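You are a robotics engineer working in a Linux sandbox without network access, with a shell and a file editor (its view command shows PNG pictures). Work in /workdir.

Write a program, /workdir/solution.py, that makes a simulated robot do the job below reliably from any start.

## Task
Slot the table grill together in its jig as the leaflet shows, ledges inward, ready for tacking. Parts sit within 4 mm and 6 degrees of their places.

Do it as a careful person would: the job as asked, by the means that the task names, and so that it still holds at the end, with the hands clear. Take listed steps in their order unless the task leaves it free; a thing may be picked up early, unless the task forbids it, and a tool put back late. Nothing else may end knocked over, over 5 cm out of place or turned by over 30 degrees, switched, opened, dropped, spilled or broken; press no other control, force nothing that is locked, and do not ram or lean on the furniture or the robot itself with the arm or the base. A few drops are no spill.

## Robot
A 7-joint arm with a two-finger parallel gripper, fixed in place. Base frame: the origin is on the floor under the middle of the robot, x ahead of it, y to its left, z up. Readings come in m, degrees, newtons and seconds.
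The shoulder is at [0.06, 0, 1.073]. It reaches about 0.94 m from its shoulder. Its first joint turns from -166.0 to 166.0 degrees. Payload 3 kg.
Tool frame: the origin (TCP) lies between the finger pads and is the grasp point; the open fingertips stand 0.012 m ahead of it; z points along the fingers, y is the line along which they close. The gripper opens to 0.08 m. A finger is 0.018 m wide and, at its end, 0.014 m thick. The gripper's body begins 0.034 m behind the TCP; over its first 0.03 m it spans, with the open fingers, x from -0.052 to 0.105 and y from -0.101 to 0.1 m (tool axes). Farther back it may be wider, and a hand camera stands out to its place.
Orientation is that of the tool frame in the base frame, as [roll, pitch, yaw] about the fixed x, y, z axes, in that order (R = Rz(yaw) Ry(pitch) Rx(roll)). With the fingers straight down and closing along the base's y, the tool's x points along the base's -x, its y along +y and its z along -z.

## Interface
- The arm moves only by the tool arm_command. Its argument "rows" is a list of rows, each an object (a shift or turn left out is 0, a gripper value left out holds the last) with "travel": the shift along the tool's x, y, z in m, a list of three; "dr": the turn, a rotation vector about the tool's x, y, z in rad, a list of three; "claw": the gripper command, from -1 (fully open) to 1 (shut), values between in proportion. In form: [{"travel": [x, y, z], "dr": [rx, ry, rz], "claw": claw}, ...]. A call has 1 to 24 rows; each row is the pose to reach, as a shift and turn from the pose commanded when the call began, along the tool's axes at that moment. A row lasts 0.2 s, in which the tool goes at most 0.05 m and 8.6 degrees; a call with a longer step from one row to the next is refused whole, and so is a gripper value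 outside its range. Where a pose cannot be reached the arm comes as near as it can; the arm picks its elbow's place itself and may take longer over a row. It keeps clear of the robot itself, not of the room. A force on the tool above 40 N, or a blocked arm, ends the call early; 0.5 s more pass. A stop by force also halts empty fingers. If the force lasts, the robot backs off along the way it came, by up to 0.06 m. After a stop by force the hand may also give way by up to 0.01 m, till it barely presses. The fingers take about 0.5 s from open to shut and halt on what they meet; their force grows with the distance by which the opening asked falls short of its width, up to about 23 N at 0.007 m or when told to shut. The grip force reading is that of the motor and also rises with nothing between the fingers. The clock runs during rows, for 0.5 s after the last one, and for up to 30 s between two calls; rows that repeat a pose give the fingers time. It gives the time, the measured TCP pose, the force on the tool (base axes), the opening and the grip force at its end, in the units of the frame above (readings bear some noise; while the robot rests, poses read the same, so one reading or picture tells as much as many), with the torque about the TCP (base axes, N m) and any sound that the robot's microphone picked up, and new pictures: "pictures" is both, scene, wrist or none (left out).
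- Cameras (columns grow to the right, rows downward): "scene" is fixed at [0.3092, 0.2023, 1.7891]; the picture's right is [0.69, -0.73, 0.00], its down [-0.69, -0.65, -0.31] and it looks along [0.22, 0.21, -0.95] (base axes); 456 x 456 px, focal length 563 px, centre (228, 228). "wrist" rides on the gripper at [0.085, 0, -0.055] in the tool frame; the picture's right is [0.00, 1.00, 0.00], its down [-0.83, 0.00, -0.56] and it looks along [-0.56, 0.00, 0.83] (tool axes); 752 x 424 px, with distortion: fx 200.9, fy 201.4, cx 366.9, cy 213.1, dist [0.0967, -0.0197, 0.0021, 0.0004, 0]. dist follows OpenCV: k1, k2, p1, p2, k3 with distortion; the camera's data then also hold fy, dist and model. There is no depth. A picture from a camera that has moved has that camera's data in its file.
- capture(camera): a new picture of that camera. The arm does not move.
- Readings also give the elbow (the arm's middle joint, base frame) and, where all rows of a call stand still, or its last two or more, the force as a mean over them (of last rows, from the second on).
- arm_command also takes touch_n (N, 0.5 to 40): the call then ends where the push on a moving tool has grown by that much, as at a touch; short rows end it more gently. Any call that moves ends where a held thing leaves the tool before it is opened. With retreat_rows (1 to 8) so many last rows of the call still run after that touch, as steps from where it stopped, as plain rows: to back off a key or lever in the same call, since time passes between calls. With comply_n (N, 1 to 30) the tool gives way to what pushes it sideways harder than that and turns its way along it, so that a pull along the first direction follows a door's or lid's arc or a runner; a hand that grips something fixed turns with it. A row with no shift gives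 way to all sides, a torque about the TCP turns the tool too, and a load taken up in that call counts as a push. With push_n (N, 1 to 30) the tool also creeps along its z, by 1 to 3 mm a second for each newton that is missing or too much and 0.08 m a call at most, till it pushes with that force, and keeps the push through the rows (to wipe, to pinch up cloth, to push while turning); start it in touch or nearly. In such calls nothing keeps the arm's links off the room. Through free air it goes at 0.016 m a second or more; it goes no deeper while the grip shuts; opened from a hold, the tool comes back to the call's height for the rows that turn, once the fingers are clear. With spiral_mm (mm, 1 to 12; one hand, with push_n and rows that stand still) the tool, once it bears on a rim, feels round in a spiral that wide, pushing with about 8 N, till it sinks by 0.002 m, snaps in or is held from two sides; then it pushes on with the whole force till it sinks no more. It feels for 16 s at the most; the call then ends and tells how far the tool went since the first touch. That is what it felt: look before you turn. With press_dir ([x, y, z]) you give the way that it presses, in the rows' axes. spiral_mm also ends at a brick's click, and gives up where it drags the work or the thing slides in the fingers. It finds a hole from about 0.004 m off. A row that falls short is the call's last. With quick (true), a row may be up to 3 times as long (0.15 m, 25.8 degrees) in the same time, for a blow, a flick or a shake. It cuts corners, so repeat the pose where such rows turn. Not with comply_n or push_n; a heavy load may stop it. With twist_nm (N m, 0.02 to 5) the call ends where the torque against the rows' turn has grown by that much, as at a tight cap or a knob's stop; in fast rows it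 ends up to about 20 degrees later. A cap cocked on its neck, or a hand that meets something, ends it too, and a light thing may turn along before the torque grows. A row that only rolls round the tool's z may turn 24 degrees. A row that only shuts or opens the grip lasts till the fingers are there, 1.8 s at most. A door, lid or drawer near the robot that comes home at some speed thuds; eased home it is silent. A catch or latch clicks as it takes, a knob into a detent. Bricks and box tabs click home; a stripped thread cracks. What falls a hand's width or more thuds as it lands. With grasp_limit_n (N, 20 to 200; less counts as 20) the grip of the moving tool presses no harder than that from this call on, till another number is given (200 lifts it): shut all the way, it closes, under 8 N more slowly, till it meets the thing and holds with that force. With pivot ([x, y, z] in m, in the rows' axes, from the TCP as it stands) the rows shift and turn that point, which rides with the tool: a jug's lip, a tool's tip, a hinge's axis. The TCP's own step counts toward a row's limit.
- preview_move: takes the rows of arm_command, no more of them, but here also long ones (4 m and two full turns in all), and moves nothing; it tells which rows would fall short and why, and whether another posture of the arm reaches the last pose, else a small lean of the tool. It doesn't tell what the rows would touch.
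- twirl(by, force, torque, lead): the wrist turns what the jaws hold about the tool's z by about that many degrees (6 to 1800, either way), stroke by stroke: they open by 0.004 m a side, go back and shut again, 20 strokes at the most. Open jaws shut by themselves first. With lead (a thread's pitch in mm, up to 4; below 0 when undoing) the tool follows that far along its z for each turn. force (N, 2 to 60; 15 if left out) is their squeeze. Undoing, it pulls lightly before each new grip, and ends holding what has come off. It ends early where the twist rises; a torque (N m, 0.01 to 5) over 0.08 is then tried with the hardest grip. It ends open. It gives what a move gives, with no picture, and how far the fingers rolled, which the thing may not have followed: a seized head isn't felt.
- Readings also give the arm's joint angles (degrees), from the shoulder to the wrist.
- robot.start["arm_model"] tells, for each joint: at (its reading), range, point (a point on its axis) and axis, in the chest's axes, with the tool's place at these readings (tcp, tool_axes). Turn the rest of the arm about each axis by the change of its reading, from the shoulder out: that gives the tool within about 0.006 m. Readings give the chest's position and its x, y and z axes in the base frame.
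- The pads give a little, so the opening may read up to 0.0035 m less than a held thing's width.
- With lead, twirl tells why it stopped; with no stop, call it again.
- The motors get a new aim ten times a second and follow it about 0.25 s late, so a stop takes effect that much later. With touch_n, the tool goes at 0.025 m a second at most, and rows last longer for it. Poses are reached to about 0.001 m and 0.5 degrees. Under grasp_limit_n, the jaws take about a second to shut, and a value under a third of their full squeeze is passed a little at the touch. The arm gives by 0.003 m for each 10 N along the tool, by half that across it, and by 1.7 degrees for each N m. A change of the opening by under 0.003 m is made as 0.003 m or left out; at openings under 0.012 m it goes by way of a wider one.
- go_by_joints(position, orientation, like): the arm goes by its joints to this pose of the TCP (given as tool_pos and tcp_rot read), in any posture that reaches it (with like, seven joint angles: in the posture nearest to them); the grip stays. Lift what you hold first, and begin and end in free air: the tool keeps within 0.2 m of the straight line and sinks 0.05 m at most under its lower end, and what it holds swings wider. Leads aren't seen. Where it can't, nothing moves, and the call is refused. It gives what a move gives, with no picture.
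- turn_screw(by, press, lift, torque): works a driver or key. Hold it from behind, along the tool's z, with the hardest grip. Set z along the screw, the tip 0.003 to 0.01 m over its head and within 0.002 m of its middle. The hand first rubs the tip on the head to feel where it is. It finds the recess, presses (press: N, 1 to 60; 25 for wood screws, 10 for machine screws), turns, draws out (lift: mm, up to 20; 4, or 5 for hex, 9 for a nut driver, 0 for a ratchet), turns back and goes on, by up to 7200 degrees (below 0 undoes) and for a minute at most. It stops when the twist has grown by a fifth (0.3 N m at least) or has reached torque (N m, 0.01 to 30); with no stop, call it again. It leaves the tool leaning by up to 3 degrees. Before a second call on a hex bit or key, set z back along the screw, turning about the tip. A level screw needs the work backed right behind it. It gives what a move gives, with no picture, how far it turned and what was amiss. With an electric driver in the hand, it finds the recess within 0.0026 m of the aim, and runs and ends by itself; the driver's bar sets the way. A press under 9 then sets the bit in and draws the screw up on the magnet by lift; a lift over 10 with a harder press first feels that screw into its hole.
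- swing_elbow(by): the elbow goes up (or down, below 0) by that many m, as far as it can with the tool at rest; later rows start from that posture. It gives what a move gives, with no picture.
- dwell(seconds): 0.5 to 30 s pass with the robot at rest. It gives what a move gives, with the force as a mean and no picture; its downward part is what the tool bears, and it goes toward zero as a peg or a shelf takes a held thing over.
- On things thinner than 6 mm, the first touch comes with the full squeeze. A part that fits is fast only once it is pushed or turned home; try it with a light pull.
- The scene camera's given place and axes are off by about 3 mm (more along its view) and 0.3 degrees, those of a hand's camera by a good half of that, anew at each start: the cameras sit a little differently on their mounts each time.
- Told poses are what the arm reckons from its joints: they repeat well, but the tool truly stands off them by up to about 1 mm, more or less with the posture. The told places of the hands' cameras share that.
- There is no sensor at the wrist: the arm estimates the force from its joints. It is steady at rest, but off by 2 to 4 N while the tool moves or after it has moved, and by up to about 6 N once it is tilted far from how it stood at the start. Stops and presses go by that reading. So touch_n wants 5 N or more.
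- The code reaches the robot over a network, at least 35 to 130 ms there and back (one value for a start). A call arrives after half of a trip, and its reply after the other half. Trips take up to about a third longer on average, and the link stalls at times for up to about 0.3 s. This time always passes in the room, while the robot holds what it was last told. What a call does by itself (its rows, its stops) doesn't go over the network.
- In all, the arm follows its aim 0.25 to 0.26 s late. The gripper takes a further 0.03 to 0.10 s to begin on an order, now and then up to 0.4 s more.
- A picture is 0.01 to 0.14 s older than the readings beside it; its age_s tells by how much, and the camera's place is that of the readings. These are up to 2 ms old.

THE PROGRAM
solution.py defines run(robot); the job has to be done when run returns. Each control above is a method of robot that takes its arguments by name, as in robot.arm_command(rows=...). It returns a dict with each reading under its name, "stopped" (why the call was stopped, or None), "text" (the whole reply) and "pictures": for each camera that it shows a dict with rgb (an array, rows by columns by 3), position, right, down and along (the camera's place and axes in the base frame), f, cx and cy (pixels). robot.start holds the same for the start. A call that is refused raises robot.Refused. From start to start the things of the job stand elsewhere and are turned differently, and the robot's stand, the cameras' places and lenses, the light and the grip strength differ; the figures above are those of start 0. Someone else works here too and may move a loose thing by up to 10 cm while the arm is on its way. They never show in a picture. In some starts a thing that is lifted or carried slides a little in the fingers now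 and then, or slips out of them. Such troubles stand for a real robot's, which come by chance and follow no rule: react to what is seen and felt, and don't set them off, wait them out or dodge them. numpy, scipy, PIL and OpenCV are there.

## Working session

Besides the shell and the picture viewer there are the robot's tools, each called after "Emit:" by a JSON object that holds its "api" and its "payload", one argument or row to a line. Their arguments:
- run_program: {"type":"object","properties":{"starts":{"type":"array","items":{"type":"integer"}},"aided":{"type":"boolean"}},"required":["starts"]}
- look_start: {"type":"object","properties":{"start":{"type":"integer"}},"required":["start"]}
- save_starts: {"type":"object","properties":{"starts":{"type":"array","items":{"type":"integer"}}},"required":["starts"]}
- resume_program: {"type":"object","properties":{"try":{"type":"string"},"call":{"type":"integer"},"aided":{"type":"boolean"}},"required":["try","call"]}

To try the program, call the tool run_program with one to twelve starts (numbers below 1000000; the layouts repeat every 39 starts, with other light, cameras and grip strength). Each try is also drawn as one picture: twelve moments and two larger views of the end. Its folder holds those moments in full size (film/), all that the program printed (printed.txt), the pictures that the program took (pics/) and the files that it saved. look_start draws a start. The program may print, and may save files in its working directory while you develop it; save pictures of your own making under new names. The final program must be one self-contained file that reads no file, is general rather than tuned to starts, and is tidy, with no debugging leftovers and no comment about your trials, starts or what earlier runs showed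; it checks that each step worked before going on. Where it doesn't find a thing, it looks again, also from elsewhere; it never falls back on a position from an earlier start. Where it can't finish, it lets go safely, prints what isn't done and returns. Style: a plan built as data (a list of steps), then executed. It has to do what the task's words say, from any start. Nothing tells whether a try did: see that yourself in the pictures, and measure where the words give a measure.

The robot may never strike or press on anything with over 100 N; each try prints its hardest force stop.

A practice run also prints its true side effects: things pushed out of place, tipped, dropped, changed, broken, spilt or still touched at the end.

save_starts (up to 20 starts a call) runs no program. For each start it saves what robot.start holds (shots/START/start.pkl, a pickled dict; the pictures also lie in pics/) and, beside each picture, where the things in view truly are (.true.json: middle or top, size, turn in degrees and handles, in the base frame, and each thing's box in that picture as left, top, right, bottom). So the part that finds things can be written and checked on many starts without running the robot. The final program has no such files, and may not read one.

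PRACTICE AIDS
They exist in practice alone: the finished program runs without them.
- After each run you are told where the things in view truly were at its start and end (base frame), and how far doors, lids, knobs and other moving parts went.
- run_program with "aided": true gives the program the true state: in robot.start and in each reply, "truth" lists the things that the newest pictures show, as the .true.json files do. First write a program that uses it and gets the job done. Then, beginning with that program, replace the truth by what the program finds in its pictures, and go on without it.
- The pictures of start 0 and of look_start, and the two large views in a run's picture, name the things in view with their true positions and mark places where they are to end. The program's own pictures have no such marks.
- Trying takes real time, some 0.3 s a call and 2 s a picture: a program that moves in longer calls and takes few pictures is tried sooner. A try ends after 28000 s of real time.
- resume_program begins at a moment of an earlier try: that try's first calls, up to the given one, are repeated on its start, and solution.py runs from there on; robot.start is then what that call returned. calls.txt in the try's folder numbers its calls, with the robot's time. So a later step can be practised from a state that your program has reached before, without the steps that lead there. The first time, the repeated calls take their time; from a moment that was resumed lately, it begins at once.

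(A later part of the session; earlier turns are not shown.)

```bash
cd /workdir && cat src/30_find.py src/35_volume.py
```

```text
# ---------------------------------------------------------------- finding things

BENCH_HEIGHT = 740


def guess_jig(view):
    """The jig's rough pose in the base frame from its four yellow blocks, or None."""
    red, green, blue = cv2.GaussianBlur(view.rgb.astype(np.float32), None, 0.8).transpose(2, 0, 1) + 4
    yellow = (green > 1.9 * blue) & (green > 0.6 * red) & (green < 1.1 * red) & (green > 25)
    rows, columns = np.nonzero(yellow)
    if len(rows) < 50:
        return None
    points = view.ground(rows, columns, BENCH_HEIGHT + 18)[:, :2]
    cells = np.round(points[norm(points, axis=1) < 1000] / 3).astype(int) + 340
    plan = np.zeros((680, 680), np.uint8)
    plan[cells[:, 1], cells[:, 0]] = 1
    plan = cv2.morphologyEx(plan, cv2.MORPH_CLOSE, np.ones((5, 5)))
    stats, middles = cv2.connectedComponentsWithStats(plan)[2:]
    blocks = (middles[(stats[:, 4] > 35) & (stats[:, 4] < 300)] - 340) * 3
    corners = np.array(list(itertools.product((70, -70), (80, -80))), float)
    best, least = None, 30
    for a, b in itertools.permutations(blocks, 2):
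        T = pose(np.r_[(a + b) / 2, BENCH_HEIGHT], heading(a - b) - heading(corners[0]))
        misses = norm(apply(T, np.c_[corners, np.zeros(4)])[:, None, :2] - blocks, axis=2).min(1)
        if misses.sum() < least and T[:2, 0] @ T[:2, 3] > 0:
            best, least = T, misses.sum()
    return best


CELL = 1.5
GLINT_HEIGHT = 2.0
RACK_FLOOR = 6
LEAST_SCORE = 0.17
CARD_SLOPE = 2.8
LOW_LEVELS = [(2, 0), (8, 22)]
ALL_LEVELS = LOW_LEVELS + [(36, 46), (50, 62), (85, 270)]
ON_BENCH = (8, 8, 0.3, 0.3, 0.3, 5)
STANDING = (8, 5, 1, 3, 1, 3)


def mean(layer, length, width=CELL, x=0, y=0):
    """Means over a box of this length and width that lies (x, y) off each cell."""
    odd = [2 * int(size / CELL / 2) + 1 for size in (width, length)]
    return np.roll(cv2.blur(layer, odd), (-round(x / CELL), -round(y / CELL)), (0, 1))


def bar(layer, length, width, full):
    """How well a light bar of this size along x stands out from both its sides, all along it."""
    smooth = mean(layer, 12)
    sides = [np.min([mean(smooth, CELL, y=side * (width / 2 + k)) for k in (1, 2.5, 4)], 0) for side in (1, -1)]
    ridge = np.clip((mean(smooth, CELL, width / 2) - 1.3 * np.maximum(np.maximum(*sides), 0)) / full, -0.3, 1)
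    thirds = [mean(ridge, length / 3, x=k * length / 3) for k in (-1, 0, 1)]
    return (np.mean(thirds, 0) + np.min(thirds, 0)) / 2


def steel(layer):
    return layer[..., 2] - layer[..., 0]


def redness(layer):
    return 1 - (layer[..., 1] + 0.05) / (layer[..., 0] + 0.05)


def depth_in(outline, points):
    """How far points lie inside a convex outline."""
    inward = unit(np.roll(outline, -1, 0) - outline)[:, ::-1] * (1, -1)
    inward *= np.sign(np.sum(inward * (outline.mean(0) - outline), 1))[:, None]
    return (points @ inward.T - np.sum(inward * outline, 1)).min(-1)


def solidity(views, thing):
    """The share of a thing's surface at which no view shows bare wood."""
    points = thing.cloud[::11]
    through = np.zeros(len(points), bool)
    for view in views:
        pixels, inside = view.project(points)
        columns, rows = np.round(pixels[inside]).astype(int).T
        through[inside] |= cv2.erode(view.bare, np.ones((5, 5)))[rows, columns] > 0
    return 1 - through.mean()


def trace_rod(views, T, others):
    """Fit a rod by its light body, for its glints would mislead a fit by single edges."""
    along, across = span(99, 1.5), span(13, 0.5)
    body = abs(along) < 70
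    masks = [view.covered([thing for thing in others if thing.shape not in FIXTURES]) for view in views]
    for reach in (5, 4, 3, 2):
        normal, pull = np.diag([1, 0.05, 0.05, 100, 0.05, 0.05]), np.zeros(6)
        profile, cover = np.zeros(len(along)), np.full(len(along), 1e-3)
        for view, mask in zip(views, masks):
            axis = apply(T, np.outer(along, (1, 0, 0)))
            side = unit(np.cross(T[:3, 0], T[:3, 3] - view.eye))
            pixels, inside = view.project(axis[:, None] + across[:, None] * side)
            pixels = pixels.astype(np.float32)
            inside = (inside & (cv2.remap(mask, pixels, None, cv2.INTER_NEAREST) == 0))[:, 10:-10].all(1)
            tint = cv2.remap(view.tint, pixels, None, cv2.INTER_LINEAR)
            strip = np.sqrt(np.clip(steel(tint), 0.03, 0.8))
            rise = np.roll(strip, -3, 1) - np.roll(strip, 3, 1)
            left, right = np.roll(rise, 10, 1), -np.roll(rise, -10, 1)
            sharpness = inside * (150 / norm(axis - view.eye, axis=1)) ** 2
            ridge = np.minimum(strip[:, 26] - strip[:, 10:17].min(1), strip[:, 26] - strip[:, 36:43].min(1))
            profile, cover = profile + sharpness * np.clip(ridge / 0.2, 0, 1), cover + sharpness
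            for piece in np.array_split(np.flatnonzero(body), 7):
                if inside[piece].all():
                    match = np.sqrt(np.maximum(left[piece].mean(0), 0) * np.maximum(right[piece].mean(0), 0))
                    match = (match * (abs(across) <= reach)) ** 4
                    weight = min(match.max() ** 0.25 / 0.2, 1) * sharpness[piece].mean()
                    row = screw(axis[piece].mean(0)[None], side[None], T)[0]
                    normal += weight * np.outer(row, row)
                    pull += weight * row * (match @ across) / (match.sum() + 1e-12)
        step = np.linalg.solve(normal, pull)
        seen = profile / cover
        shifts = span(20, 0.25)
        evidence = (seen - np.median(seen[body]) / 2) * (cover > 0.05)
        fits = np.clip((75 - abs(along - shifts[:, None])) / 3 + 0.5, 0, 1) @ evidence
        step[0] = shifts[np.argmax(fits - 0.01 * abs(shifts))]
        T = T @ nudge(step)
    T = shifted(level_rod(T), z=-GLINT_HEIGHT * (len(views) > 1))
    T = shifted(T, z=max(0, 5 - T[2, 3] + 75 * abs(T[2, 0])))
    return Thing(ROD, centre_rod(views, T, others), seen[body].mean())


def centre_rod(views, T, others=(), reach=9):
    """Put a rod right along its axis, by where the shading of its body stops at either end."""
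    along, turn, shifts = np.arange(62 - reach, 82 + reach, 0.25), np.radians(span(45, 7.5)), span(reach, 0.25)
    total = -1e-3 * abs(shifts)
    for view, end in itertools.product(views, (1, -1)):
        sight = unit(apply(inv(T), view.eye) - (75 * end, 0, 0))
        facing = unit(sight * (0, 1, 1))
        ring = 5 * (np.outer(np.cos(turn), facing) + np.outer(np.sin(turn), np.cross((1, 0, 0), facing)))
        points = apply(T, np.outer(end * along, (1, 0, 0))[:, None] + ring)
        pixels, inside = view.project(points)
        if abs(sight[0]) > 0.75 or not inside[along < 79].all() or any(
                hidden(points[::8, 6], view.eye, thing.mesh).any() for thing in (view.fingers, *others)):
            continue
        strip = np.sqrt(cv2.remap(view.colour, pixels.astype(np.float32), None, cv2.INTER_LINEAR) + 5)
        differs = norm(strip - strip[along < 72 - reach].mean(0), axis=2).mean(1)
        contrast = differs[along > 76].mean()
        on_rod = np.clip(1 - differs / (0.45 * contrast), -1, 0.5) * inside.all(1)
        weight = (norm(pixels[-1, 6] - pixels[0, 6]) / np.ptp(along)) ** 2 * min(contrast / 2.5, 1)
        total += weight * np.interp(74.3 + end * shifts, along, np.cumsum(on_rod))
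    return T @ pose((shifts[np.argmax(total)], 0, 0))


def level_rod(T):
    """The same rod with its y axis level."""
    return pose(T[:3, 3], heading(T[:3, 0]), -np.degrees(np.arcsin(T[2, 0])))


def nearest_views(views, point, count):
    return sorted((view for view in views if view.project(point)[1]), key=lambda view: norm(view.eye - point))[:count]


def apart(parts, things):
    """Of these parts, the surest first, those that are well seen, rest on something and are in nothing else."""
    kept = []
    for part in sorted(parts, key=lambda part: -part.score):
        gaps = cKDTree(np.vstack([thing.cloud for thing in (*things, *kept)])).query(part.cloud[::3])[0]
        twin = any(other.shape is part.shape and cKDTree(other.cloud).query(part.cloud[::9])[0].mean() < 5
                   for other in (*things, *kept))
        rests = part.cloud[:, 2].min() < 30 or gaps.min() < 5
        if part.score > (0.5 if part.shape is ROD else LEAST_SCORE) and rests and not twin and np.mean(gaps < 1.5) < 0.2:
            kept.append(part)
    return kept


def slits(rack):
    """The poses of plates that stand in the rack."""
    return [rack.pose @ pose((0, y, RACK_FLOOR)) for y in SLITS]


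class Map:
    """The bench as seen from above, put together from views for any height."""

    def __init__(self, views, middle, half, known=(), see_through=FIXTURES):
        self.views, self.known, self.layers = views, known, {}
        self.cells = np.dstack(np.meshgrid(*(m + span(h, CELL) for m, h in zip(middle, half)), indexing='ij'))
        self.masks = [view.covered([thing for thing in known if thing.shape not in see_through]) for view in views]

    def samples(self, height):
        """For each view the pixels of the cells at this height, and how much the view counts there."""
        points = np.dstack([self.cells, np.full(self.cells.shape[:2], height)])
        for view, mask in zip(self.views, self.masks):
            pixels, inside = view.project(points)
            pixels = pixels.astype(np.float32)
            inside &= cv2.remap(mask, pixels, None, cv2.INTER_NEAREST) == 0
            sharpness = (200 * (view.eye[2] - height) / np.sum((points - view.eye) ** 2, 2)) ** 4
            yield view, pixels, (inside * sharpness).astype(np.float32)

    def layer(self, height):
        if height not in self.layers:
            total, weights = np.float32(1e-6), np.float32(1e-6)
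            for view, pixels, weight in self.samples(height):
                total = total + cv2.remap(view.tint, pixels, None, cv2.INTER_LINEAR) * weight[..., None]
                weights = weights + weight
            self.layers[height] = total / weights[..., None]
        return self.layers[height]

    def sightings(self, height):
        """The cells at this height through which some view sees bare wood, and those where one sees else."""
        bare = other = False
        for view, pixels, weight in self.samples(height):
            wood = cv2.remap(view.bare, pixels, None, cv2.INTER_NEAREST) > 0
            bare, other = bare | wood & (weight > 0.002), other | ~wood & (weight > 0.0002)
        return bare, other

    def bench(self):
        """The outline of the bench top."""
        red, green, blue = self.layer(0).transpose(2, 0, 1)
        wood = (green > 0.55) & (green > 0.9 * red) & (blue < 1.2 * red)
        wood = cv2.morphologyEx(wood.astype(np.uint8), cv2.MORPH_OPEN, np.ones((9, 9)))
        patch = max(cv2.findContours(wood, cv2.RETR_EXTERNAL, cv2.CHAIN_APPROX_SIMPLE)[0], key=cv2.contourArea)
        hull = cv2.convexHull(patch)[:, 0]
        return self.cells[hull[:, 1], hull[:, 0]]

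    def clutter(self, bench, levels):
        """Points on whatever else stands on the bench; levels pairs heights to look at with heights to assume."""
        filled, heights = depth_in(bench, self.cells) > 6, np.zeros(self.cells.shape[:2])
        for rack in (thing for thing in self.known if thing.shape is PLATE_RACK):
            filled &= depth_in(cv2.convexHull(np.float32(rack.cloud[:, :2]))[:, 0], self.cells) < -20
        for level, top in levels:
            bare, other = self.sightings(level)
            filled &= ~bare & (other | (level > 20))
            filled = cv2.morphologyEx(filled.astype(np.uint8), cv2.MORPH_OPEN, np.ones((4, 4))) > 0
            heights[filled] = top
        cards = cv2.morphologyEx((heights > 100).astype(np.uint8), cv2.MORPH_OPEN, np.ones((9, 99))) > 0
        heights[cards] = np.minimum(heights, CARD_SLOPE * CELL * np.cumsum(cards, 0) + 15)[cards]
        points = [lifted(self.cells[::2, ::2][heights[::2, ::2] > 0], 'xy', 12)]
        for level in (4, 12, *range(21, 270, 8)):
            solid = (heights >= level).astype(np.uint8)
            rim = self.cells[solid > cv2.erode(solid, np.ones((3, 3)))]
            points.append(lifted(rim[::1 if level < 25 else 3], 'xy', level))
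        return np.vstack(points)

    def sweep(self, feature, respond, heights, turns, least, apart, most):
        """Poses at which respond(), tried at all these heights and turns, peaks above least."""
        shape = self.cells.shape[:2]
        size = int(np.hypot(*shape))
        best, found = np.zeros(shape, np.float32), np.zeros((*shape, 2))
        for height in heights:
            layer = feature(self.layer(height))
            for turn in turns:
                warp = cv2.getRotationMatrix2D((shape[1] / 2, shape[0] / 2), -turn, 1)
                warp[:, 2] += (size - shape[1]) / 2, (size - shape[0]) / 2
                response = cv2.warpAffine(respond(cv2.warpAffine(layer, warp, (size, size))), warp, shape[::-1],
                                          flags=cv2.INTER_LINEAR | cv2.WARP_INVERSE_MAP)
                found[response > best] = height, turn
                best = np.maximum(best, response)
        poses = []
        while best.max() > least and len(poses) < most:
            cell = np.unravel_index(np.argmax(best), shape)
            poses.append(pose(np.r_[self.cells[cell], found[cell][0]], found[cell][1]))
            best[(abs((self.cells - self.cells[cell]) @ poses[-1][:2, :2]) < apart).all(2)] = 0
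        return poses

    def nearest(self, T, count=5):
        return nearest_views(self.views, T[:3, 3], count)

    def settle(self, guesses, steps, spread):
        """The best fit around these guesses, marked down where bare wood shows through steel."""
        views = self.nearest(guesses[0].pose)
        guesses = [better for guess in guesses for better in search(views, guess, steps, self.known)]
        thing = best_fit(views, guesses, spread, self.known, reaches=(3, 2, 1.5))
        if thing.shape is not ROD_RACK:
            thing.score *= np.clip((solidity(views, thing) - 0.55) / 0.25, 0, 1)
        return thing

    def rods(self):
        rods = []
        for T in self.sweep(steel, lambda layer: bar(layer, 150, 10, 0.3), (5, 11, 17, 22), range(0, 180, 3),
                            0.22, (100, 9), 10):
            rod = trace_rod(self.nearest(T, 7), T, [*self.known, *rods])
            if rod.score > 0.5:
                rods.append(rod)
        return rods

    def handles(self):
        def feature(layer):
            return np.dstack([np.clip((redness(layer) - 0.1) / 0.12, 0, 1), np.clip(steel(layer) / 0.2, 0, 1)])

        def respond(layer):
            red, grey = layer[..., 0].copy(), layer[..., 1].copy()
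            ends = mean(red, 14, 10, 44, 46) + mean(red, 14, 10, 44, -46)
            return (mean(red, 16, 66, 44) - ends - mean(red, 6, 66, 25)) * (0.6 + 0.4 * mean(grey, 34, 26, 11))

        steps = lattice(span(6, 1.5), span(6, 1.5), rz=span(9, 3))
        poses = self.sweep(feature, respond, [14], range(0, 360, 6), 0.45, (110, 45), 4)
        return [self.settle([Thing(HANDLE, shifted(T, z=-14))], steps, ON_BENCH) for T in poses]

    def charcoal_plates(self):
        def respond(layer):
            rim = [mean(layer, 140, 6, y=side * 51) - mean(layer, 140, 6, y=side * 62) for side in (1, -1)]
            rim += [mean(layer, 6, 100, side * 71) - mean(layer, 6, 100, side * 82) for side in (1, -1)]
            return np.mean(rim, 0) * mean(layer, 130, 24)

        steps = lattice(span(4.5, 1.5), span(4.5, 1.5), rz=span(4, 1))
        poses = self.sweep(lambda layer: np.clip(steel(layer) / 0.2, 0, 1), respond, [3], range(0, 180, 4),
                           0.35, (90, 90), 2)
        return [self.settle([Thing(CHARCOAL, shifted(T, z=-3))], steps, ON_BENCH) for T in poses]

    def plate_racks(self):
        """The plate rack, found by the light top edge of a plate that stands in it."""
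        plates = []
        for shape in (END, SIDE):
            length, height = np.ptp(shape.cloud, axis=0)[[0, 2]]
            for T in self.sweep(steel, lambda layer: bar(layer, length, 3, 0.15), [RACK_FLOOR + height],
                                range(0, 180, 3), 0.15, (150, 15), 10):
                if solidity(self.nearest(T), Thing(shape, shifted(T, z=-height))) > 0.6:
                    plates.append(self.standing(shape, shifted(T, z=-height)))
        racks = []
        for plate in sorted(plates, key=lambda plate: -plate.score)[:1]:
            for slit in SLITS:
                guess = Thing(PLATE_RACK, pose(apply(plate.pose, (0, -slit, 0)) * (1, 1, 0), heading(plate.pose[:, 0])))
                guess.score = np.mean([max(self.standing(shape, T).score for shape in (END, SIDE)) for T in slits(guess)])
                racks.append(guess)
        return racks

    def standing(self, shape, T):
        steps = lattice(span(36, 1.5), span(3, 1.5), rz=span(1, 1))
        return self.settle([Thing(shape, T @ pose(yaw=turn)) for turn in (0, 180)[:1 + (shape is END)]], steps, STANDING)

    @cached_property
    def racked_plates(self):
        """For each slit of the rack the plate that fits there best."""
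        return [max((self.standing(shape, T) for shape in (END, SIDE)), key=lambda plate: plate.score)
                for rack in self.known if rack.shape is PLATE_RACK for T in slits(rack)]

    def rod_racks(self):
        def respond(layer):
            return np.minimum(*(mean(layer, 9, 175, x) - (mean(layer, 6, 175, x - 12) + mean(layer, 6, 175, x + 12)) / 2
                                for x in (55, -55)))

        steps = lattice(span(4.5, 1.5), span(15, 1.5), rz=span(2, 1))
        poses = self.sweep(lambda layer: np.clip(redness(layer) / 0.1, 0, 1), respond, [17], range(0, 180, 3),
                           0.2, (150, 150), 2)
        return [self.settle([Thing(ROD_RACK, shifted(T, z=-17))], steps, ON_BENCH) for T in poses]

    def find(self, shape):
        """The things of this shape that lie or stand as they are meant to, the surest first."""
        finders = {ROD: self.rods, HANDLE: self.handles, CHARCOAL: self.charcoal_plates, ROD_RACK: self.rod_racks,
                   PLATE_RACK: self.plate_racks}
        things = finders[shape]() if shape in finders else self.racked_plates
        return sorted((thing for thing in things if thing.shape is shape and thing.score > LEAST_SCORE),
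                      key=lambda thing: -thing.score)


VOXEL = 5


def hemisphere(count):
    """Directions spread evenly over the upper half of a sphere."""
    height, turn = (np.arange(count) + 0.5) / count, np.arange(count) * np.pi * (3 - np.sqrt(5))
    return np.c_[np.sqrt(1 - height ** 2) * np.cos(turn), np.sqrt(1 - height ** 2) * np.sin(turn), height]


def attitudes(count, spins):
    """Rotations that point the z axis in so many ways and turn about it by these angles."""
    ups = np.vstack([hemisphere(count // 2), -hemisphere(count // 2)])
    angles = [(heading(up), np.degrees(np.arccos(up[2])), spin) for up in ups for spin in spins]
    return Rotation.from_euler('ZYZ', angles, degrees=True).as_matrix()


def thinned(points, spacing):
    """Indices of points that keep this far apart."""
    tree, free, kept = cKDTree(points), np.ones(len(points), bool), []
    for index in range(len(points)):
        if free[index]:
            kept.append(index)
            free[tree.query_ball_point(points[index], spacing)] = False
    return kept


WAYS = hemisphere(48)
BARE, RED = len(WAYS), len(WAYS) + 1
PAIRS = np.triu_indices(3)


@cache
def probes(shape):
    """Points of a shape, the way its edge runs at each, the layer to ask where there is none, and weights."""
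    lines = [*shape.edge_table[:, :2], *(cylinder[:2] for cylinder in shape.cylinders)]
    lines = sorted((line for line in lines if norm(line[1] - line[0]) > 7), key=lambda line: -norm(line[1] - line[0]))
    marks = np.array([np.r_[a + share * (b - a), unit(b - a)] for a, b in lines
                      for share in np.linspace(0, 1, 2 * int(norm(b - a) / 10) + 3)[1::2]])
    marks = marks[thinned(np.c_[marks[:, :3], 9 * abs(marks[:, 3:])], 7)]
    groups = [(marks[:, :3], -1, 1)]
    if shape not in (PLATE_RACK, ROD_RACK):
        groups.append((shape.cloud[::-1][thinned(shape.cloud[::-1], 12 if shape in (ROD, HANDLE) else 22)], BARE, -0.2))
    if shape is HANDLE:
        groups.append((lattice([44], span(30, 10), [11])[:, :3], RED, 0.2))
    points = np.vstack([group[0] for group in groups])
    ways = np.vstack([marks[:, 3:], np.zeros((len(points) - len(marks), 3))])
    layers, weights = np.array([(layer, weight / len(group)) for group, layer, weight in groups for _ in group]).T
    return points, ways, layers.astype(int), weights.astype(np.float32)


def best_distinct(things, spacing, most):
    """The best of these things, leaving out each that nearly coincides with a better one."""
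    things = sorted(things, key=lambda thing: -thing.score)[:1000]
    if not things:
        return []
    shape = things[0].shape
    marks = [np.r_[apply(thing.pose, shape.middle), (thing.pose[:3, :3] * shape.cloud.std(0) @ thing.pose[:3, :3].T).flat,
                   5 * thing.pose[:3, 2] * (shape is not ROD), 5 * thing.pose[:3, 1] * (shape in (END, HANDLE))]
             for thing in things]
    return [things[index] for index in thinned(np.array(marks), spacing)[:most]]


class Volume:
    """For each cell of a box: how clearly the views show an edge that runs each way, bare wood, or red."""

    def __init__(self, views, low, high, known, clutter):
        self.views, self.known, self.low = views, known, np.array(low, float)
        cells = np.stack(np.meshgrid(*map(np.arange, low, high, [VOXEL] * 3), indexing='ij'), -1).transpose(2, 0, 1, 3)
        total, weights = np.zeros((8, *cells.shape[:3]), np.float32), 1e-3
        for view in views:
            pixels, inside = view.project(cells.reshape(-1, *cells.shape[2:]))
            signs = [cv2.remap(sign, pixels.astype(np.float32), None, cv2.INTER_LINEAR)
                     for sign in self.signs(view, clutter)]
            *signs, free = np.reshape(signs, (9, *cells.shape[:3]))
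            weight = inside.reshape(free.shape) * free * np.minimum(200 / norm(cells - view.eye, axis=3), 1.2) ** 3
            total, weights = total + np.array(signs) * weight.astype(np.float32), weights + weight
        total /= weights + 0.2
        forms = (WAYS[:, PAIRS[0]] * WAYS[:, PAIRS[1]] * np.where(PAIRS[0] == PAIRS[1], 1, 2)).astype(np.float32)
        layers = (*(np.maximum(np.tensordot(form, total[:6], 1), 0) ** 1.5 for form in forms), *total[6:])
        self.cells = np.array([(200 * ndimage.gaussian_filter(layer, 0.6)).astype(np.int16) for layer in layers])

    def signs(self, view, clutter):
        """Pictures of the edges that nothing known accounts for, of bare wood, of red, and of the clear view."""
        smooth = cv2.GaussianBlur(16 * np.sqrt(view.colour + 8), None, 0.8)
        dx, dy = cv2.Sobel(smooth, -1, 1, 0) / 4, cv2.Sobel(smooth, -1, 0, 1) / 4
        xx, xy, yy = (cv2.GaussianBlur((a * b).sum(2), None, 0.7) for a, b in ((dx, dx), (dx, dy), (dy, dy)))
        change, turn = np.hypot(xx - yy, 2 * xy) ** 0.5, np.arctan2(2 * xy, xx - yy) / 2
        columns, rows = np.indices(turn.shape, np.float32)[::-1]
        beside = [cv2.remap(change, columns + k * np.cos(turn), rows + k * np.sin(turn), cv2.INTER_LINEAR)
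                  for k in (1, -1)]
        explained = view.covered([thing for thing in self.known if thing.shape in (ROD, HANDLE)])
        for points in (clutter, *(view.outline(thing, self.known, 2)[0] for thing in self.known)):
            pixels, inside = view.project(points)
            for pixel in np.round(pixels[inside]).astype(int).tolist():
                cv2.circle(explained, pixel, 4 if points is clutter else 2, 1, -1)
        strength = np.clip((change - 4) / 8, 0, 1) * (change >= np.maximum(*beside)) * (1 - explained)
        normal = unit(np.cross(view.rays, np.dstack([-np.sin(turn), np.cos(turn), 0 * turn])))
        run, normal = (v @ np.float32(view.camera[:3, :3].T) for v in (unit(np.cross(normal, view.rays)), normal))
        density = np.maximum(cv2.GaussianBlur(strength, None, 2.2), 0.14)
        forms = [cv2.GaussianBlur(strength * (run[..., a] * run[..., b] - 2 * normal[..., a] * normal[..., b]), None, 2.2)
                 / density for a, b in zip(*PAIRS)]
        red = np.clip((redness(cv2.blur(view.tint, (3, 3))) - 0.1) / 0.12, 0, 1) * (1 - explained)
        return np.float32([*forms, cv2.erode(view.bare, np.ones((7, 7))), red, 1 - view.covered(())])

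    def scan(self, shape, turns, heights):
        """For each rotation the places that the cells speak for most, with the lowest point between these heights."""
        points, ways, layers, weights = probes(shape)
        first, last = (np.array(heights) - self.low[2]).astype(int) // VOXEL
        found = []
        for turn in turns:
            spots = points @ turn.T
            corner = spots.min(0) - (0, 0, first * VOXEL)
            steps = np.round((spots - corner) / VOXEL).astype(int)
            a, b, c = np.minimum(np.roll(self.cells.shape[1:], -1) - steps.max(0), (999, 999, last - first + 1))
            if min(a, b, c) < 1:
                continue
            which = np.where(layers < 0, abs(ways @ turn.T @ WAYS.T).argmax(1), layers)
            scores = sum(weight * sum(self.cells[k, z:z + c, x:x + a, y:y + b] for k, (x, y, z)
                                      in zip(which[weights == weight], steps[weights == weight]))
                         for weight in np.unique(weights))
            for _ in range(1 if len(turns) > 200 else 4):
                z, x, y = np.unravel_index(scores.argmax(), scores.shape)
                found.append(Thing(shape, placed(self.low - corner + VOXEL * np.array([x, y, z]), turn), scores.max()))
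                scores[:, max(x - 3, 0):x + 4, max(y - 3, 0):y + 4] = -999
        return found

    def polish(self, thing, spread):
        """Shift and turn a thing by ever smaller random steps to where the cells speak for it most."""
        points, ways, layers, weights = probes(thing.shape)
        T, random = thing.pose @ pose(thing.shape.middle), np.random.default_rng(0)
        for scale in (1, 0.7, 0.5, 0.3):
            steps = scale * np.minimum(spread, 4) * random.normal(size=(150, 6)) * (np.arange(150) > 0)[:, None]
            turns = Rotation.from_rotvec(np.radians(steps[:, 3:])).as_matrix().transpose(0, 2, 1)
            x, y, z = ((apply(T, (points - thing.shape.middle) @ turns + steps[:, None, :3]) - self.low) / VOXEL).T
            which = np.where(layers < 0, abs(ways @ T[:3, :3].T @ WAYS.T).argmax(1), layers)[:, None] + 0 * x
            scores = weights @ ndimage.map_coordinates(self.cells, (which, z, x, y), float, order=1)
            T = T @ nudge(steps[scores.argmax()])
        return Thing(thing.shape, T @ pose(-thing.shape.middle), scores.max())

    def guesses(self, shape, turns, heights, spread, flips, most):
        """The few distinct poses of a shape that the cells speak for most."""
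        found = best_distinct(self.scan(shape, turns, heights), 15, 30)
        middle = pose(shape.middle)
        found = [self.polish(Thing(shape, thing.pose @ middle @ flip @ inv(middle)), spread)
                 for thing in found for flip in flips]
        return best_distinct(found, 7, most)


ANYHOW = (6, 6, 6, 8, 8, 8)


def settle_anyhow(views, guess, known):
    """Fit a part to the views in all six freedoms."""
    views = nearest_views(views, apply(guess.pose, guess.shape.middle), 6)
    if guess.shape is ROD:
        return trace_rod(views, guess.pose, known)
    near = [-2.5, 0, 2.5]
    guesses = search(views, guess, lattice(*[near] * 6), known, 1, guess.shape.middle)
    thing = best_fit(views, [guess, *guesses], ANYHOW, known, reaches=(5, 4, 3, 2, 1.5))
    thing.score *= np.clip((solidity(views, thing) - 0.55) / 0.25, 0, 1)
    return thing


def strays(views, shape, middle, half, known, clutter):
    """Parts of this shape that lie anyhow in an area."""
    volume = Volume(views, (*np.subtract(middle, half), -2), (*np.add(middle, half), 170), known, clutter)
    if shape is ROD:
        turns, flips = [pose(yaw=heading(way), pitch=-np.degrees(np.arcsin(way[2])))[:3, :3] for way in hemisphere(500)], []
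    else:
        turns = attitudes(110, range(0, 360, 20)) if shape is HANDLE else attitudes(260, range(0, 360, 12))[:3900]
        flips = [pose(roll=180), pose(pitch=180), pose(yaw=180)][:3 if shape is END else 1]
    guesses = volume.guesses(shape, turns, (-2, 118), ANYHOW, [np.eye(4), *flips], 10)
    return [settle_anyhow(views, guess, known) for guess in guesses]
```

```bash
cd /workdir && cat src/40_arm.py src/50_grasps.py
```

```text
# ---------------------------------------------------------------- the arm

SHOULDER = np.array([60., 0, 1073])
NEAREST, FARTHEST = 218, 708


class Slipped(Trouble):
    """The held part has left the fingers."""


class Bumped(Trouble):
    """The hand has met something where the way seemed free."""


def lean_and_yaw(T):
    """A base frame tool pose as its lean from the vertical and its yaw within the last joint's range."""
    axis = np.cross([0, 0, -1.], T[:3, 2])
    lean = unit(axis) * np.arctan2(norm(axis), -T[2, 2])
    upright = Rotation.from_rotvec(-lean).as_matrix() @ (T @ DOWN)[:3, :3]
    bearing = heading(T[:3, 3] - SHOULDER)
    return lean, bearing + (heading(upright[:, 0]) - bearing + 135) % 360 - 135


class Arm:
    """The robot, moved and read in the frame of the bench."""

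    def __init__(self, robot):
        self.robot, self.reading = robot, robot.start
        self.frame, self.mount = np.eye(4), MOUNT
        self.aim, self.holding = self.told, False

    @property
    def told(self):
        return pose(np.array(self.reading['tool_pos']) * 1000, *self.reading['tcp_rot'][::-1])

    @property
    def tool(self):
        return inv(self.frame) @ self.told

    @property
    def commanded(self):
        return inv(self.frame) @ self.aim

    @property
    def lag(self):
        return norm(offset(self.aim, self.told)[:3])

    @property
    def gap(self):
        return self.reading['finger_gap'] * 1000

    @property
    def shoulder(self):
        return apply(inv(self.frame), SHOULDER)

    def stretch(self, T):
        """How far the wrist has to stand from the shoulder for this tool pose."""
        flange = T[:3, 3] - 207 * T[:3, 2] - self.shoulder
        return norm(flange - 88 * unit(flange - flange @ T[:3, 2] * T[:3, 2]))

    def reaches(self, T):
        roll = lean_and_yaw(self.frame @ T)[1] - heading((self.frame @ T)[:3, 3] - SHOULDER)
        return NEAREST < self.stretch(T) < FARTHEST and -112 < roll < 202

    def path(self, A, B, step=40):
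        """The poses on the straight way from A to B, one for each row."""
        start, goal = self.frame @ A, self.frame @ B
        (lean, yaw), (end_lean, end_yaw) = lean_and_yaw(start), lean_and_yaw(goal)
        way = goal[:3, 3] - start[:3, 3]
        count = int(max(norm(way) / step, (abs(end_yaw - yaw) + np.degrees(norm(end_lean - lean))) / 7.5)) + 1
        shares = np.cumsum(np.r_[0.4, np.ones(count), 0.4] if count > 2 else np.ones(count))
        return [inv(self.frame) @ nudge(np.r_[start[:3, 3] + k * way, np.degrees(lean + k * (end_lean - lean))])
                @ hand((0, 0, 0), yaw + k * (end_yaw - yaw)) for k in shares / shares[-1]]

    def command(self, rows, **options):
        try:
            self.reading = self.robot.arm_command(rows=rows, **options)
        except self.robot.Refused as refusal:
            raise Trouble(f'a move was refused: {refusal}')

    def check_hold(self):
        if self.holding and (self.gap < 1.5 or 'left the tool' in (self.reading['stopped'] or '')):
            self.holding = False
            raise Slipped('the part slipped out of the fingers')

    def follow(self, path, touch, gap):
        """Send the rows of a path; tells whether the robot stopped on the way."""
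        grip = {} if gap is None else {'claw': 1 - gap / 40}
        for first in range(0, len(path), 24):
            steps = [offset(self.commanded, stop) for stop in path[first:first + 24]]
            rows = [{'travel': (s[:3] / 1000).tolist(), 'dr': np.radians(s[3:]).tolist(), **grip} for s in steps]
            self.command(rows, **({'touch_n': touch} if touch else {}))
            stopped = self.reading['stopped']
            self.aim = self.told if stopped else self.aim @ nudge(steps[-1])
            self.check_hold()
            if stopped or self.lag > 8:
                return bool(stopped)
        return False

    def go(self, path, gap=None):
        """Follow a path through free air."""
        for allowed in (2.5, 6):
            if self.follow(path, None, gap):
                raise Bumped(f'the arm was stopped ({self.reading["stopped"]})')
            if self.lag < allowed:
                return
            if norm(self.reading['wrist_force']) > 8:
                raise Bumped('the hand met something')
            if norm((self.tool - path[-1])[:3, 3]) > 15:
                break
            self.aim = self.told
            path = self.path(self.commanded, path[-1])
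        self.aim = self.told
        raise Trouble('the arm does not reach that far')

    def move(self, T, step=40, gap=None):
        self.go(self.path(self.commanded, T, step), gap)

    def feel(self, T, step=3, touch=7):
        """Go slowly to T or till the hand meets something; tells whether it did."""
        return self.follow(self.path(self.commanded, T, step), touch, None) or self.lag > 4

    def trim(self, T, point=(0, 0, 0)):
        """Correct the tool till a point of it stands as it would at T; gives the shift that takes."""
        for _ in range(3):
            miss = apply(T, point) - apply(self.tool, point)
            if norm(miss * (1, 1, 0.6)) < 0.75:
                break
            self.move(shifted(self.commanded, *np.clip(0.8 * miss, -3, 3)))
        return (self.commanded - T)[:3, 3]

    def raise_elbow(self):
        """Bring the elbow back up where it has wandered to one side."""
        elbow = np.array(self.reading['elbow']) * 1000 - SHOULDER
        wrist = apply(self.told, (0, 0, -207)) - SHOULDER
        if abs(elbow @ unit(np.cross(wrist, (0, 0, 1)))) > 90:
            self.reading = self.robot.swing_elbow(by=0.3)
            self.check_hold()

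    def grip(self, gap):
        self.command([{'claw': 1 - gap / 40}] * 2)

    def look(self):
        """A picture of the hand camera, with the arm at rest."""
        self.command([{}], pictures='wrist')
        self.check_hold()
        picture = self.reading['pictures']['wrist']
        tool = inv(self.frame) @ placed(self.told[:3, 3], camera_axes(picture) @ MOUNT[:3, :3].T)
        return View(picture, tool @ self.mount, tool, self.gap)

    def overview(self):
        picture = self.robot.capture(camera='scene')['pictures']['scene']
        return View(picture, inv(self.frame) @ placed(np.array(picture['position']) * 1000, camera_axes(picture)))


# ---------------------------------------------------------------- grasps and the room for them

FINGERTIP = 12.3
LOW_THINGS, TALL_THINGS = 29, 170
FINGER_BOX = np.array([(-11, -67, -34), (11, 67, FINGERTIP)])
HAND_BOXES = np.array([
    [(-21, -102, -75), (21, 102, -34)], [(-28, -102, -125), (28, 102, -75)],
    [(-55, -18, -82), (0, 18, -44)], [(72, -14, -84), (109, 14, -49)], [(0, -6, -102), (85, 6, -70)],
    [(-46, -92, -165), (46, 46, -110)], [(-60, -60, -300), (60, 60, -165)]], float)


@dataclass(eq=False)
class Grasp:
    """A tool pose in a part's frame, the opening to come with, and how awkward it is."""
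    pose: np.ndarray
    opening: float
    cost: float


def grasps(x, z, openings, shifts=(0,), pitches=(0,), rolls=(0,), depths=(None,)):
    """Grasps about the point (x, z) of a part; a depth is how far the lowest finger corner goes below it."""
    found = []
    for opening, shift, pitch, roll, depth, yaw in itertools.product(openings, shifts, pitches, rolls, depths, (0, 180)):
        cost = (shift / 30) ** 2 + (pitch / 12) ** 2 + (roll / 4) ** 2 + (openings[0] - opening) / 6 + yaw / 1800
        back = 0
        if depth is not None:
            corner = 9 * abs(np.sin(np.radians(pitch))) + (opening / 2 + 14.5) * abs(np.sin(np.radians(roll)))
            back = FINGERTIP - (depth - corner) / np.cos(np.radians(pitch))
            bite = FINGERTIP - back + 9 * abs(np.tan(np.radians(pitch)))
            cost += (depths[0] - depth) / 6 + max(0, 3.5 - bite) * 2 if bite > 1.2 else np.inf
        found.append(Grasp(hand((x + shift, 0, z), yaw, pitch, roll) @ pose((0, 0, -back)), opening, cost))
    return sorted((grasp for grasp in found if grasp.cost < np.inf), key=lambda grasp: grasp.cost)


@dataclass
class Kind:
    """What the hand needs to know of a part: entry is the height over its place at which it meets its guides."""
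    name: str
    width: float
    entry: float
    slide: float
    turns: tuple
    grasps: list


KINDS = {
    END: Kind('end plate', 3, 14, 32, (0,), grasps(0, 84, (16, 12))),
    SIDE: Kind('side plate', 3, 65, 32, (0, 180), grasps(0, 44, (16, 12))),
    CHARCOAL: Kind('charcoal plate', 4, 60, 10, (0, 180), grasps(0, 30, (22, 14), span(12, 12), span(30, 10), span(20, 4))),
    ROD: Kind('rod', 9.2, 10, 8, (0, 180),
              grasps(0, 0, (22, 16), (*span(48, 12), *span(72, 3)[:8], *span(72, 3)[-8:]), span(40, 10), span(6, 3),
                     (11, 7, 4.4, 2.8))),
    HANDLE: Kind('handle', 25, 24, 10, (0,), grasps(19.5, 14.5, (40, 32), (0,), span(20, 10), span(8, 4))),
}


def box_distance(points, boxes):
    return min(np.maximum(low - points, points - high).max(1).min(initial=99) for low, high in boxes)


def lowest(T, boxes):
    return (np.minimum(boxes[:, 0] * T[2, :3], boxes[:, 1] * T[2, :3]).sum(1) + T[2, 3]).min()


class Room:
    """The free space among things and clutter."""

    def __init__(self, things, clutter):
        self.points = np.vstack([clutter, *(thing.cloud for thing in things)])
        high = self.points[self.points[:, 2] > 18]
        self.high = high[np.unique(np.round(high / 5), axis=0, return_index=True)[1]]
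        self.tree = cKDTree(self.points)

    def for_fingers(self, T, opening):
        """The clearance of the fingers, in which that under their tips counts fivefold."""
        half = opening / 2
        boxes = np.array([[(-9, -half - 14.5, -8), (9, half + 14.5, FINGERTIP)],
                          [(-10, -half - 20, -15), (10, half + 20, -8)],
                          [(-11, -half - 27, -34), (11, half + 27, -15)]])
        near = apply(inv(T), self.points[self.tree.query_ball_point(T[:3, 3], half + 48)])
        return min(box_distance(near * (1, 1, 5), boxes * (1, 1, 5)), 5 * lowest(T, boxes))

    def for_hand(self, T):
        near = self.high[(abs(self.high[:, :2] - T[:2, 3]) < 200).all(1) & (self.high[:, 2] > T[2, 3] - 30)]
        return min(box_distance(apply(inv(T), near), HAND_BOXES), lowest(T, HAND_BOXES))

    def for_part(self, thing):
        return self.tree.query(thing.cloud[::3], distance_upper_bound=40)[0].min()

    def headroom(self, T, boxes, margin=13):
        """The height at which the tool lifts these boxes over all things here but the very tall."""
        upright = pose(T[:3, 3], heading(T[:3, 1]))
        corners = apply(inv(upright) @ T, [list(itertools.product(*box.T)) for box in boxes])
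        low, high = corners.min(1), corners.max(1)
        points = self.high[(self.high[:, 2] > LOW_THINGS) & (self.high[:, 2] < TALL_THINGS)]
        flat = apply(inv(upright), points)[:, None, :2]
        under = ((flat > low[:, :2] - margin) & (flat < high[:, :2] + margin)).all(2)
        return (np.max(under * points[:, 2:], 0, initial=LOW_THINGS) - low[:, 2]).max() + margin

    def tightness(self, T, opening):
        """A cost that grows as the hand's clearances shrink; infinite where it does not fit."""
        fingers = self.for_fingers(T, opening)
        body = self.for_hand(T) if fingers > 0.8 else 0
        return max(0, 5 - fingers) + max(0, 12 - body) / 2 if body > 1.5 else np.inf
```

```bash
cd /workdir && sed -n 1,290p src/60_job.py
```

```text
# ---------------------------------------------------------------- the job

CLEAR_HEIGHT = 135
JIG_VIEWS = [(0, 0, 200), (-90, 28, 170), (-90, 0, 150), (0, 0, 150), (90, 0, 150), (90, 28, 170), (180, 0, 150)]
BENCH_VIEWS = [(60, 60), (60, -130), (30, -290), (-30, -420), (-140, -330), (-150, -90), (-150, 160), (-10, 260)]
JIG_AREA = np.array([[(-92, -100, 0), (92, 100, 200)]])
BENCH_AREA = (-10, -90), (290, 460)


def squared(relative):
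    """A part's pose in the tool frame once the pads have closed flat on it."""
    y = np.array([0, np.sign(relative[1, 1]), 0])
    x = unit(relative[:3, 0] * (1, 0, 1))
    axes = np.c_[x, y, np.cross(x, y)]
    return placed(-axes @ (inv(relative)[:3, 3] * (1, 0, 1)), axes)


def upright(part):
    return part.pose[2, 2] > 0.99


def on_jig(part):
    return box_distance(part.cloud, JIG_AREA) < 0


class Job:
    def __init__(self, robot, places):
        self.arm, self.places = Arm(robot), places
        self.fixtures, self.loose, self.fitted = [Thing(JIG, np.eye(4))], [], {}
        self.views, self.bench = [], None
        self.clutter = self.first_clutter = np.zeros((0, 3))
        self.held, self.lost, self.failed_grasps = None, [], []
        self.measured = self.surveyed = self.cleared = self.checked = False

    # -------- what stands where

    @property
    def things(self):
        return [*self.fixtures, *self.fitted.values(), *self.loose]

    def room(self, *without):
        return Room([thing for thing in self.things if thing not in without], self.clutter)

    def parts(self, shape):
        return [part for part in self.loose if part.shape is shape]

    def racks(self, shape):
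        return [thing for thing in self.fixtures if thing.shape is shape]

    def wanted(self, shape):
        return sum(place.shape is shape and place not in self.fitted for place in self.places)

    def spot_jig(self):
        """Look for the jig with both cameras, turning the arm aside between looks."""
        arm = self.arm
        for bearing in (None, 70, -30, 20, -80, 120):
            if bearing is not None:
                arm.move(pose(SHOULDER * (1, 1, 0), bearing) @ hand((400, 0, BENCH_HEIGHT + 350)))
            for look in (arm.overview, arm.look):
                guess = guess_jig(look())
                if guess is not None:
                    return guess
        raise Trouble('the jig was not found')

    def measure_jig(self):
        """Set the bench frame on the jig and calibrate the hand camera by it."""
        arm = self.arm
        arm.frame = np.eye(4)
        arm.frame = self.spot_jig()
        arm.move(hand((-60, 0, 300)), gap=80)
        views = []
        for yaw, pitch, height in JIG_VIEWS:
            if arm.reaches(hand((0, 0, height), yaw, pitch)):
                arm.move(hand((0, 0, height), yaw, pitch))
                views.append(arm.look())
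        steps = lattice(span(16, 2), span(16, 2), rz=span(6, 1.5))
        jig, mount = calibrate(views, search(views, Thing(JIG, np.eye(4)), steps)[0].pose)
        if jig.score < 0.35:
            raise Trouble('the jig could not be measured')
        arm.frame, arm.mount = arm.frame @ jig.pose, mount
        for view in views:
            view.camera, view.tool = inv(jig.pose) @ view.camera, inv(jig.pose) @ view.tool
        self.views, self.measured = views, True

    def look_down(self, spots, height=190):
        """Pictures from over these spots, or from as near to them as the arm can come."""
        views, room = [], self.room()
        for spot in spots:
            outward = unit(np.subtract(spot, self.arm.shoulder[:2]))
            poses = (hand((*(spot - back * outward), height), 0, pitch)
                     for back in (0, 30, -30, 60, -60, 90, 120) for pitch in (10, 0, -10))
            T = next((T for T in poses if self.can_look_from(T, room)), None)
            if T is not None:
                self.travel(T, 80)
                views.append(self.arm.look())
        return views

    def can_look_from(self, T, room):
        on_bench = self.bench is None or depth_in(self.bench, T[:2, 3]) > -45
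        return on_bench and self.arm.reaches(T) and room.for_hand(T) > 12

    def survey(self):
        """Look the whole bench over, most closely where a part was lost, and note what stands on it."""
        self.check_grill()
        spots = BENCH_VIEWS + ([] if self.views else [(-40, 60), (-40, -80)])
        ring = [part.at[:2] + way for part in self.lost for way in ((-60, 0), (10, 75), (80, 0), (10, -75))]
        views = self.views + self.look_down(ring, 165) + self.look_down(spots)
        self.views = []
        self.take_stock(views)
        self.surveyed = True

    def take_stock(self, views):
        before, self.loose = self.loose, []
        if not self.racks(PLATE_RACK):
            self.fixtures += Map(views, *BENCH_AREA).find(PLATE_RACK)[:1]
        for shapes in (PLATES, (ROD, HANDLE, CHARCOAL)):
            bench = Map(views, *BENCH_AREA, self.things)
            for shape in filter(self.wanted, shapes):
                self.loose += apart(bench.find(shape), self.things)[:self.wanted(shape)]
        if not self.racks(ROD_RACK):
            self.fixtures += bench.find(ROD_RACK)[:1]
        for shape in KINDS:
            self.seek_strays(views, shape, [part for part in before if part.shape is shape])
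        self.lost = [part for part in self.lost if len(self.parts(part.shape)) < self.wanted(part.shape)]
        self.bench = bench.bench()
        self.clutter = Map(views, *BENCH_AREA, self.things, ()).clutter(self.bench, ALL_LEVELS)
        if not len(self.first_clutter):
            self.first_clutter = self.clutter

    def seek_strays(self, views, shape, before):
        """Search in all poses for the parts of a shape that were lost, or that are no longer as they were."""
        def among(part, parts):
            return any(norm(part.at - other.at) < 8 for other in parts)

        hints = [part for part in self.lost + before if part.shape is shape and not among(part, self.parts(shape))]
        hints += [part for part in self.lost if part.shape is shape and part not in hints]
        found = [part for part in self.parts(shape) if hints and not among(part, before)]
        self.loose = [part for part in self.loose if part not in found]
        count = self.wanted(shape) - len(self.parts(shape))
        for area in [(part.at[:2], (200, 200)) for part in hints[:2]] + [BENCH_AREA]:
            if count > (len(found) if area is BENCH_AREA else 0):
                found = apart(found + strays(views, shape, *area, self.things, self.first_clutter), self.things)
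        self.loose += found[:count]

    def viewpoint(self, thing, aside, room, height=CLEAR_HEIGHT + 10):
        """A tool pose from which the camera sees the whole thing, so far aside of its long axis."""
        outward = unit((thing.at - self.arm.shoulder) * (1, 1, 0))
        spot = thing.at * (1, 1, 0) + aside * unit(np.cross((0, 0, 1), thing.pose[:3, 0]))
        along, now = heading(thing.pose[:3, 0]), lean_and_yaw(self.arm.aim)[1]
        options = []
        for yaw, back, pitch, rise in itertools.product((along, along + 180, 0, 180), (0, 40, 80, 120, -50, -100),
                                                        (0, -15, 20), (0, 45)):
            T = hand(spot - back * outward + (0, 0, height + rise), yaw, pitch)
            seen = apply(inv(T @ MOUNT), thing.cloud[::40])
            down = seen[:, 1] / seen[:, 2]
            turn = abs(lean_and_yaw(self.arm.frame @ T)[1] - now)
            cost = abs(back) / 40 + abs(pitch) / 15 + rise / 30 + turn / 200 + 6 * np.mean((down < -0.95) | (down > 0.3))
            options.append((cost, T))
        for _, T in sorted(options, key=lambda option: option[0]):
            if self.can_look_from(T, room):
                return T
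        raise Trouble('there is no place to look from')

    def look_at(self, thing, asides=(55, -55), **options):
        room, views = self.room(), []
        for aside in asides:
            self.travel(self.viewpoint(thing, aside, room, **options), 80)
            views.append(self.arm.look())
        return views

    def locate(self, part):
        """Look at a loose part from close by and put its pose right."""
        for _ in range(3):
            views = self.look_at(part, height=max(CLEAR_HEIGHT + 10, part.cloud[:, 2].max() + 55))
            others = [thing for thing in self.things if thing is not part]
            near = Map(views, part.at[:2], (190, 190),
                       [thing for thing in others if thing not in self.loose or thing.shape in PLATES])
            found = near.find(part.shape)
            if not (upright(part) and any(norm(new.at - part.at) < 8 for new in found)):
                found.append(settle_anyhow(views, part, others))
            found = apart(found, others)
            if not found:
                break
            new = min(found, key=lambda thing: norm(thing.at - part.at))
            moved, part.pose = norm(new.at - part.at), new.pose
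            if moved < 30:
                fresh = Map(views, part.at[:2], (110, 110), self.things, ()).clutter(self.bench, LOW_LEVELS)
                kept = (abs(self.clutter[:, :2] - part.at[:2]) > 108).any(1) | (self.clutter[:, 2] > 25)
                self.clutter = np.vstack([self.clutter[kept], fresh])
                return
        self.surveyed = False
        raise Trouble(f'the {KINDS[part.shape].name} is not where it was')

    def inspect(self, place, views):
        """Fit a part at its place; it counts as fitted only if it is seen to sit there."""
        self.fitted.pop(place, None)
        others = self.things
        if place.shape is ROD:
            seen = trace_rod(views, place.pose, [thing for thing in others if thing.shape in (ROD, HANDLE)])
        else:
            steps = lattice(span(6, 1.5), span(4.5, 1.5), span(4, 2), rx=span(3, 1.5) if place.shape is END else (0,))
            seen = best_fit(views, [place] + search(views, place, steps, others), (3, 3, 3, 3, 2, 2), others)
        miss = offset(place.pose, seen.pose)
        if seen.score > (0.5 if place.shape is ROD else 0.2) and norm(miss[:3]) < 2.8 and norm(miss[3:]) < 5:
            self.fitted[place] = seen
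        return seen

    # -------- moving about

    def raised(self, T, height):
        """The pose T at this height, moved away from the robot where the arm cannot fold so far."""
        T = shifted(T, z=height - T[2, 3])
        outward = unit((T[:3, 3] - self.arm.shoulder)[:2])
        while self.arm.stretch(T) < NEAREST:
            T = shifted(T, *4 * outward)
        return T

    def route(self, stops, room):
        """A path by way of these poses that passes over all things: low with a part in hand, else high."""
        arm, boxes = self.arm, [*HAND_BOXES, FINGER_BOX]
        if self.held:
            boxes.append(np.array([self.held.cloud.min(0), self.held.cloud.max(0)]))
        poses = stops[:1] + [T for A, B in zip(stops, stops[1:]) for T in arm.path(A, B, 32)]
        needs = np.array([max(room.headroom(T, boxes), T[2, 3], 0 if self.held else CLEAR_HEIGHT) for T in poses])
        needs = np.minimum(np.maximum.accumulate(needs), np.maximum.accumulate(needs[::-1])[::-1])
        apart = abs(np.arange(len(needs)) - np.arange(len(needs))[:, None])
        poses = [self.raised(T, z) for T, z in zip(poses, (needs - 30 * np.maximum(apart - 1, 0)).max(1))]
        corners = [stops[0], self.raised(stops[0], min(stops[0][2, 3] + 25, poses[0][2, 3])), *poses, stops[-1]]
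        return [T for i, (A, B) in enumerate(zip(corners, corners[1:])) if norm(offset(A, B)) > 0.5
                for T in arm.path(A, B, 48 if 1 < i <= len(poses) else 30 if i else 13)] or stops[-1:]

    def travel(self, T, gap=None):
        """Go to T over the top of everything, and by way of the front where something tall is in the way."""
        arm, room = self.arm, self.room()
        if not self.held and arm.tool[2, 3] < CLEAR_HEIGHT - 10:
            arm.move(self.raised(arm.commanded, CLEAR_HEIGHT))
        if not self.held:
            arm.raise_elbow()
        ends = [arm.commanded, T]
        for radius in (None, 520, 400):
            front = [shifted(P, *unit((P[:3, 3] - arm.shoulder)[:2]) * radius + (arm.shoulder - P[:3, 3])[:2])
                     for P in ends if radius]
            path = self.route([ends[0], *front, T], room)
            if all(room.for_hand(P) > min(6, room.for_hand(ends[0]), room.for_hand(T)) - 1 for P in path):
                break
        arm.go(path, gap)

    def tool_for(self, T):
        """The tool pose that brings the held part to the pose T."""
        return T @ inv(self.held.pose)

    def fit_cost(self, room, T, opening):
        """How tight it is for the hand to put a part down or pick it up at the tool pose T."""
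        if not all(self.arm.reaches(shifted(T, z=z)) for z in (0, 40)):
            return np.inf
        return room.tightness(T, opening)

    def best_turn(self, room, target, relative):
        """Of the poses that the target stands for, the one easiest for a part so held, and its cost."""
        kind = KINDS[target.shape]
        poses = [target.pose @ pose(yaw=turn) for turn in kind.turns]
        costs = [self.fit_cost(room, T @ inv(relative), kind.width + 4)
                 + abs(heading((T @ inv(relative) @ DOWN)[:3, 0])) / 360 for T in poses]
        return poses[np.argmin(costs)], min(costs)

    def plan_grasp(self, part, room, target=None, limit=np.inf):
        """The best grasp of a part and its cost; one that cannot take it straight to the target costs more."""
        best, least = None, limit
        for grasp in KINDS[part.shape].grasps:
            if grasp.cost >= least:
                break
            T = part.pose @ grasp.pose
            cost = grasp.cost + self.fit_cost(room, T, grasp.opening)
            cost += 5 * sum(norm(offset(T, failed)) < 10 for failed in self.failed_grasps)
            if target and cost < least:
                cost += min(self.best_turn(room, target, squared(inv(grasp.pose)))[1] / 4, 8)
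            if cost < least:
                best, least = grasp, cost
        return best, least

    def pick(self, part, grasp):
        """Close the fingers on a part; for a rod that lies flat they go down till they touch."""
        arm, kind = self.arm, KINDS[part.shape]
        T = part.pose @ grasp.pose
        self.travel(shifted(T, z=kind.slide + 22), grasp.opening)
        trim = arm.trim(shifted(T, z=kind.slide + 22))
        deeper = 2 if part.shape is ROD and (T @ (0, 0, FINGERTIP, 1))[2] > part.at[2] - 5 else 0
        self.failed_grasps.append(T)
        if arm.feel(shifted(T, *trim - (0, 0, deeper)), 5, 6) and arm.tool[2, 3] > T[2, 3] + 2.5:
            raise Trouble(f'the fingers met something on the way to the {kind.name}')
```

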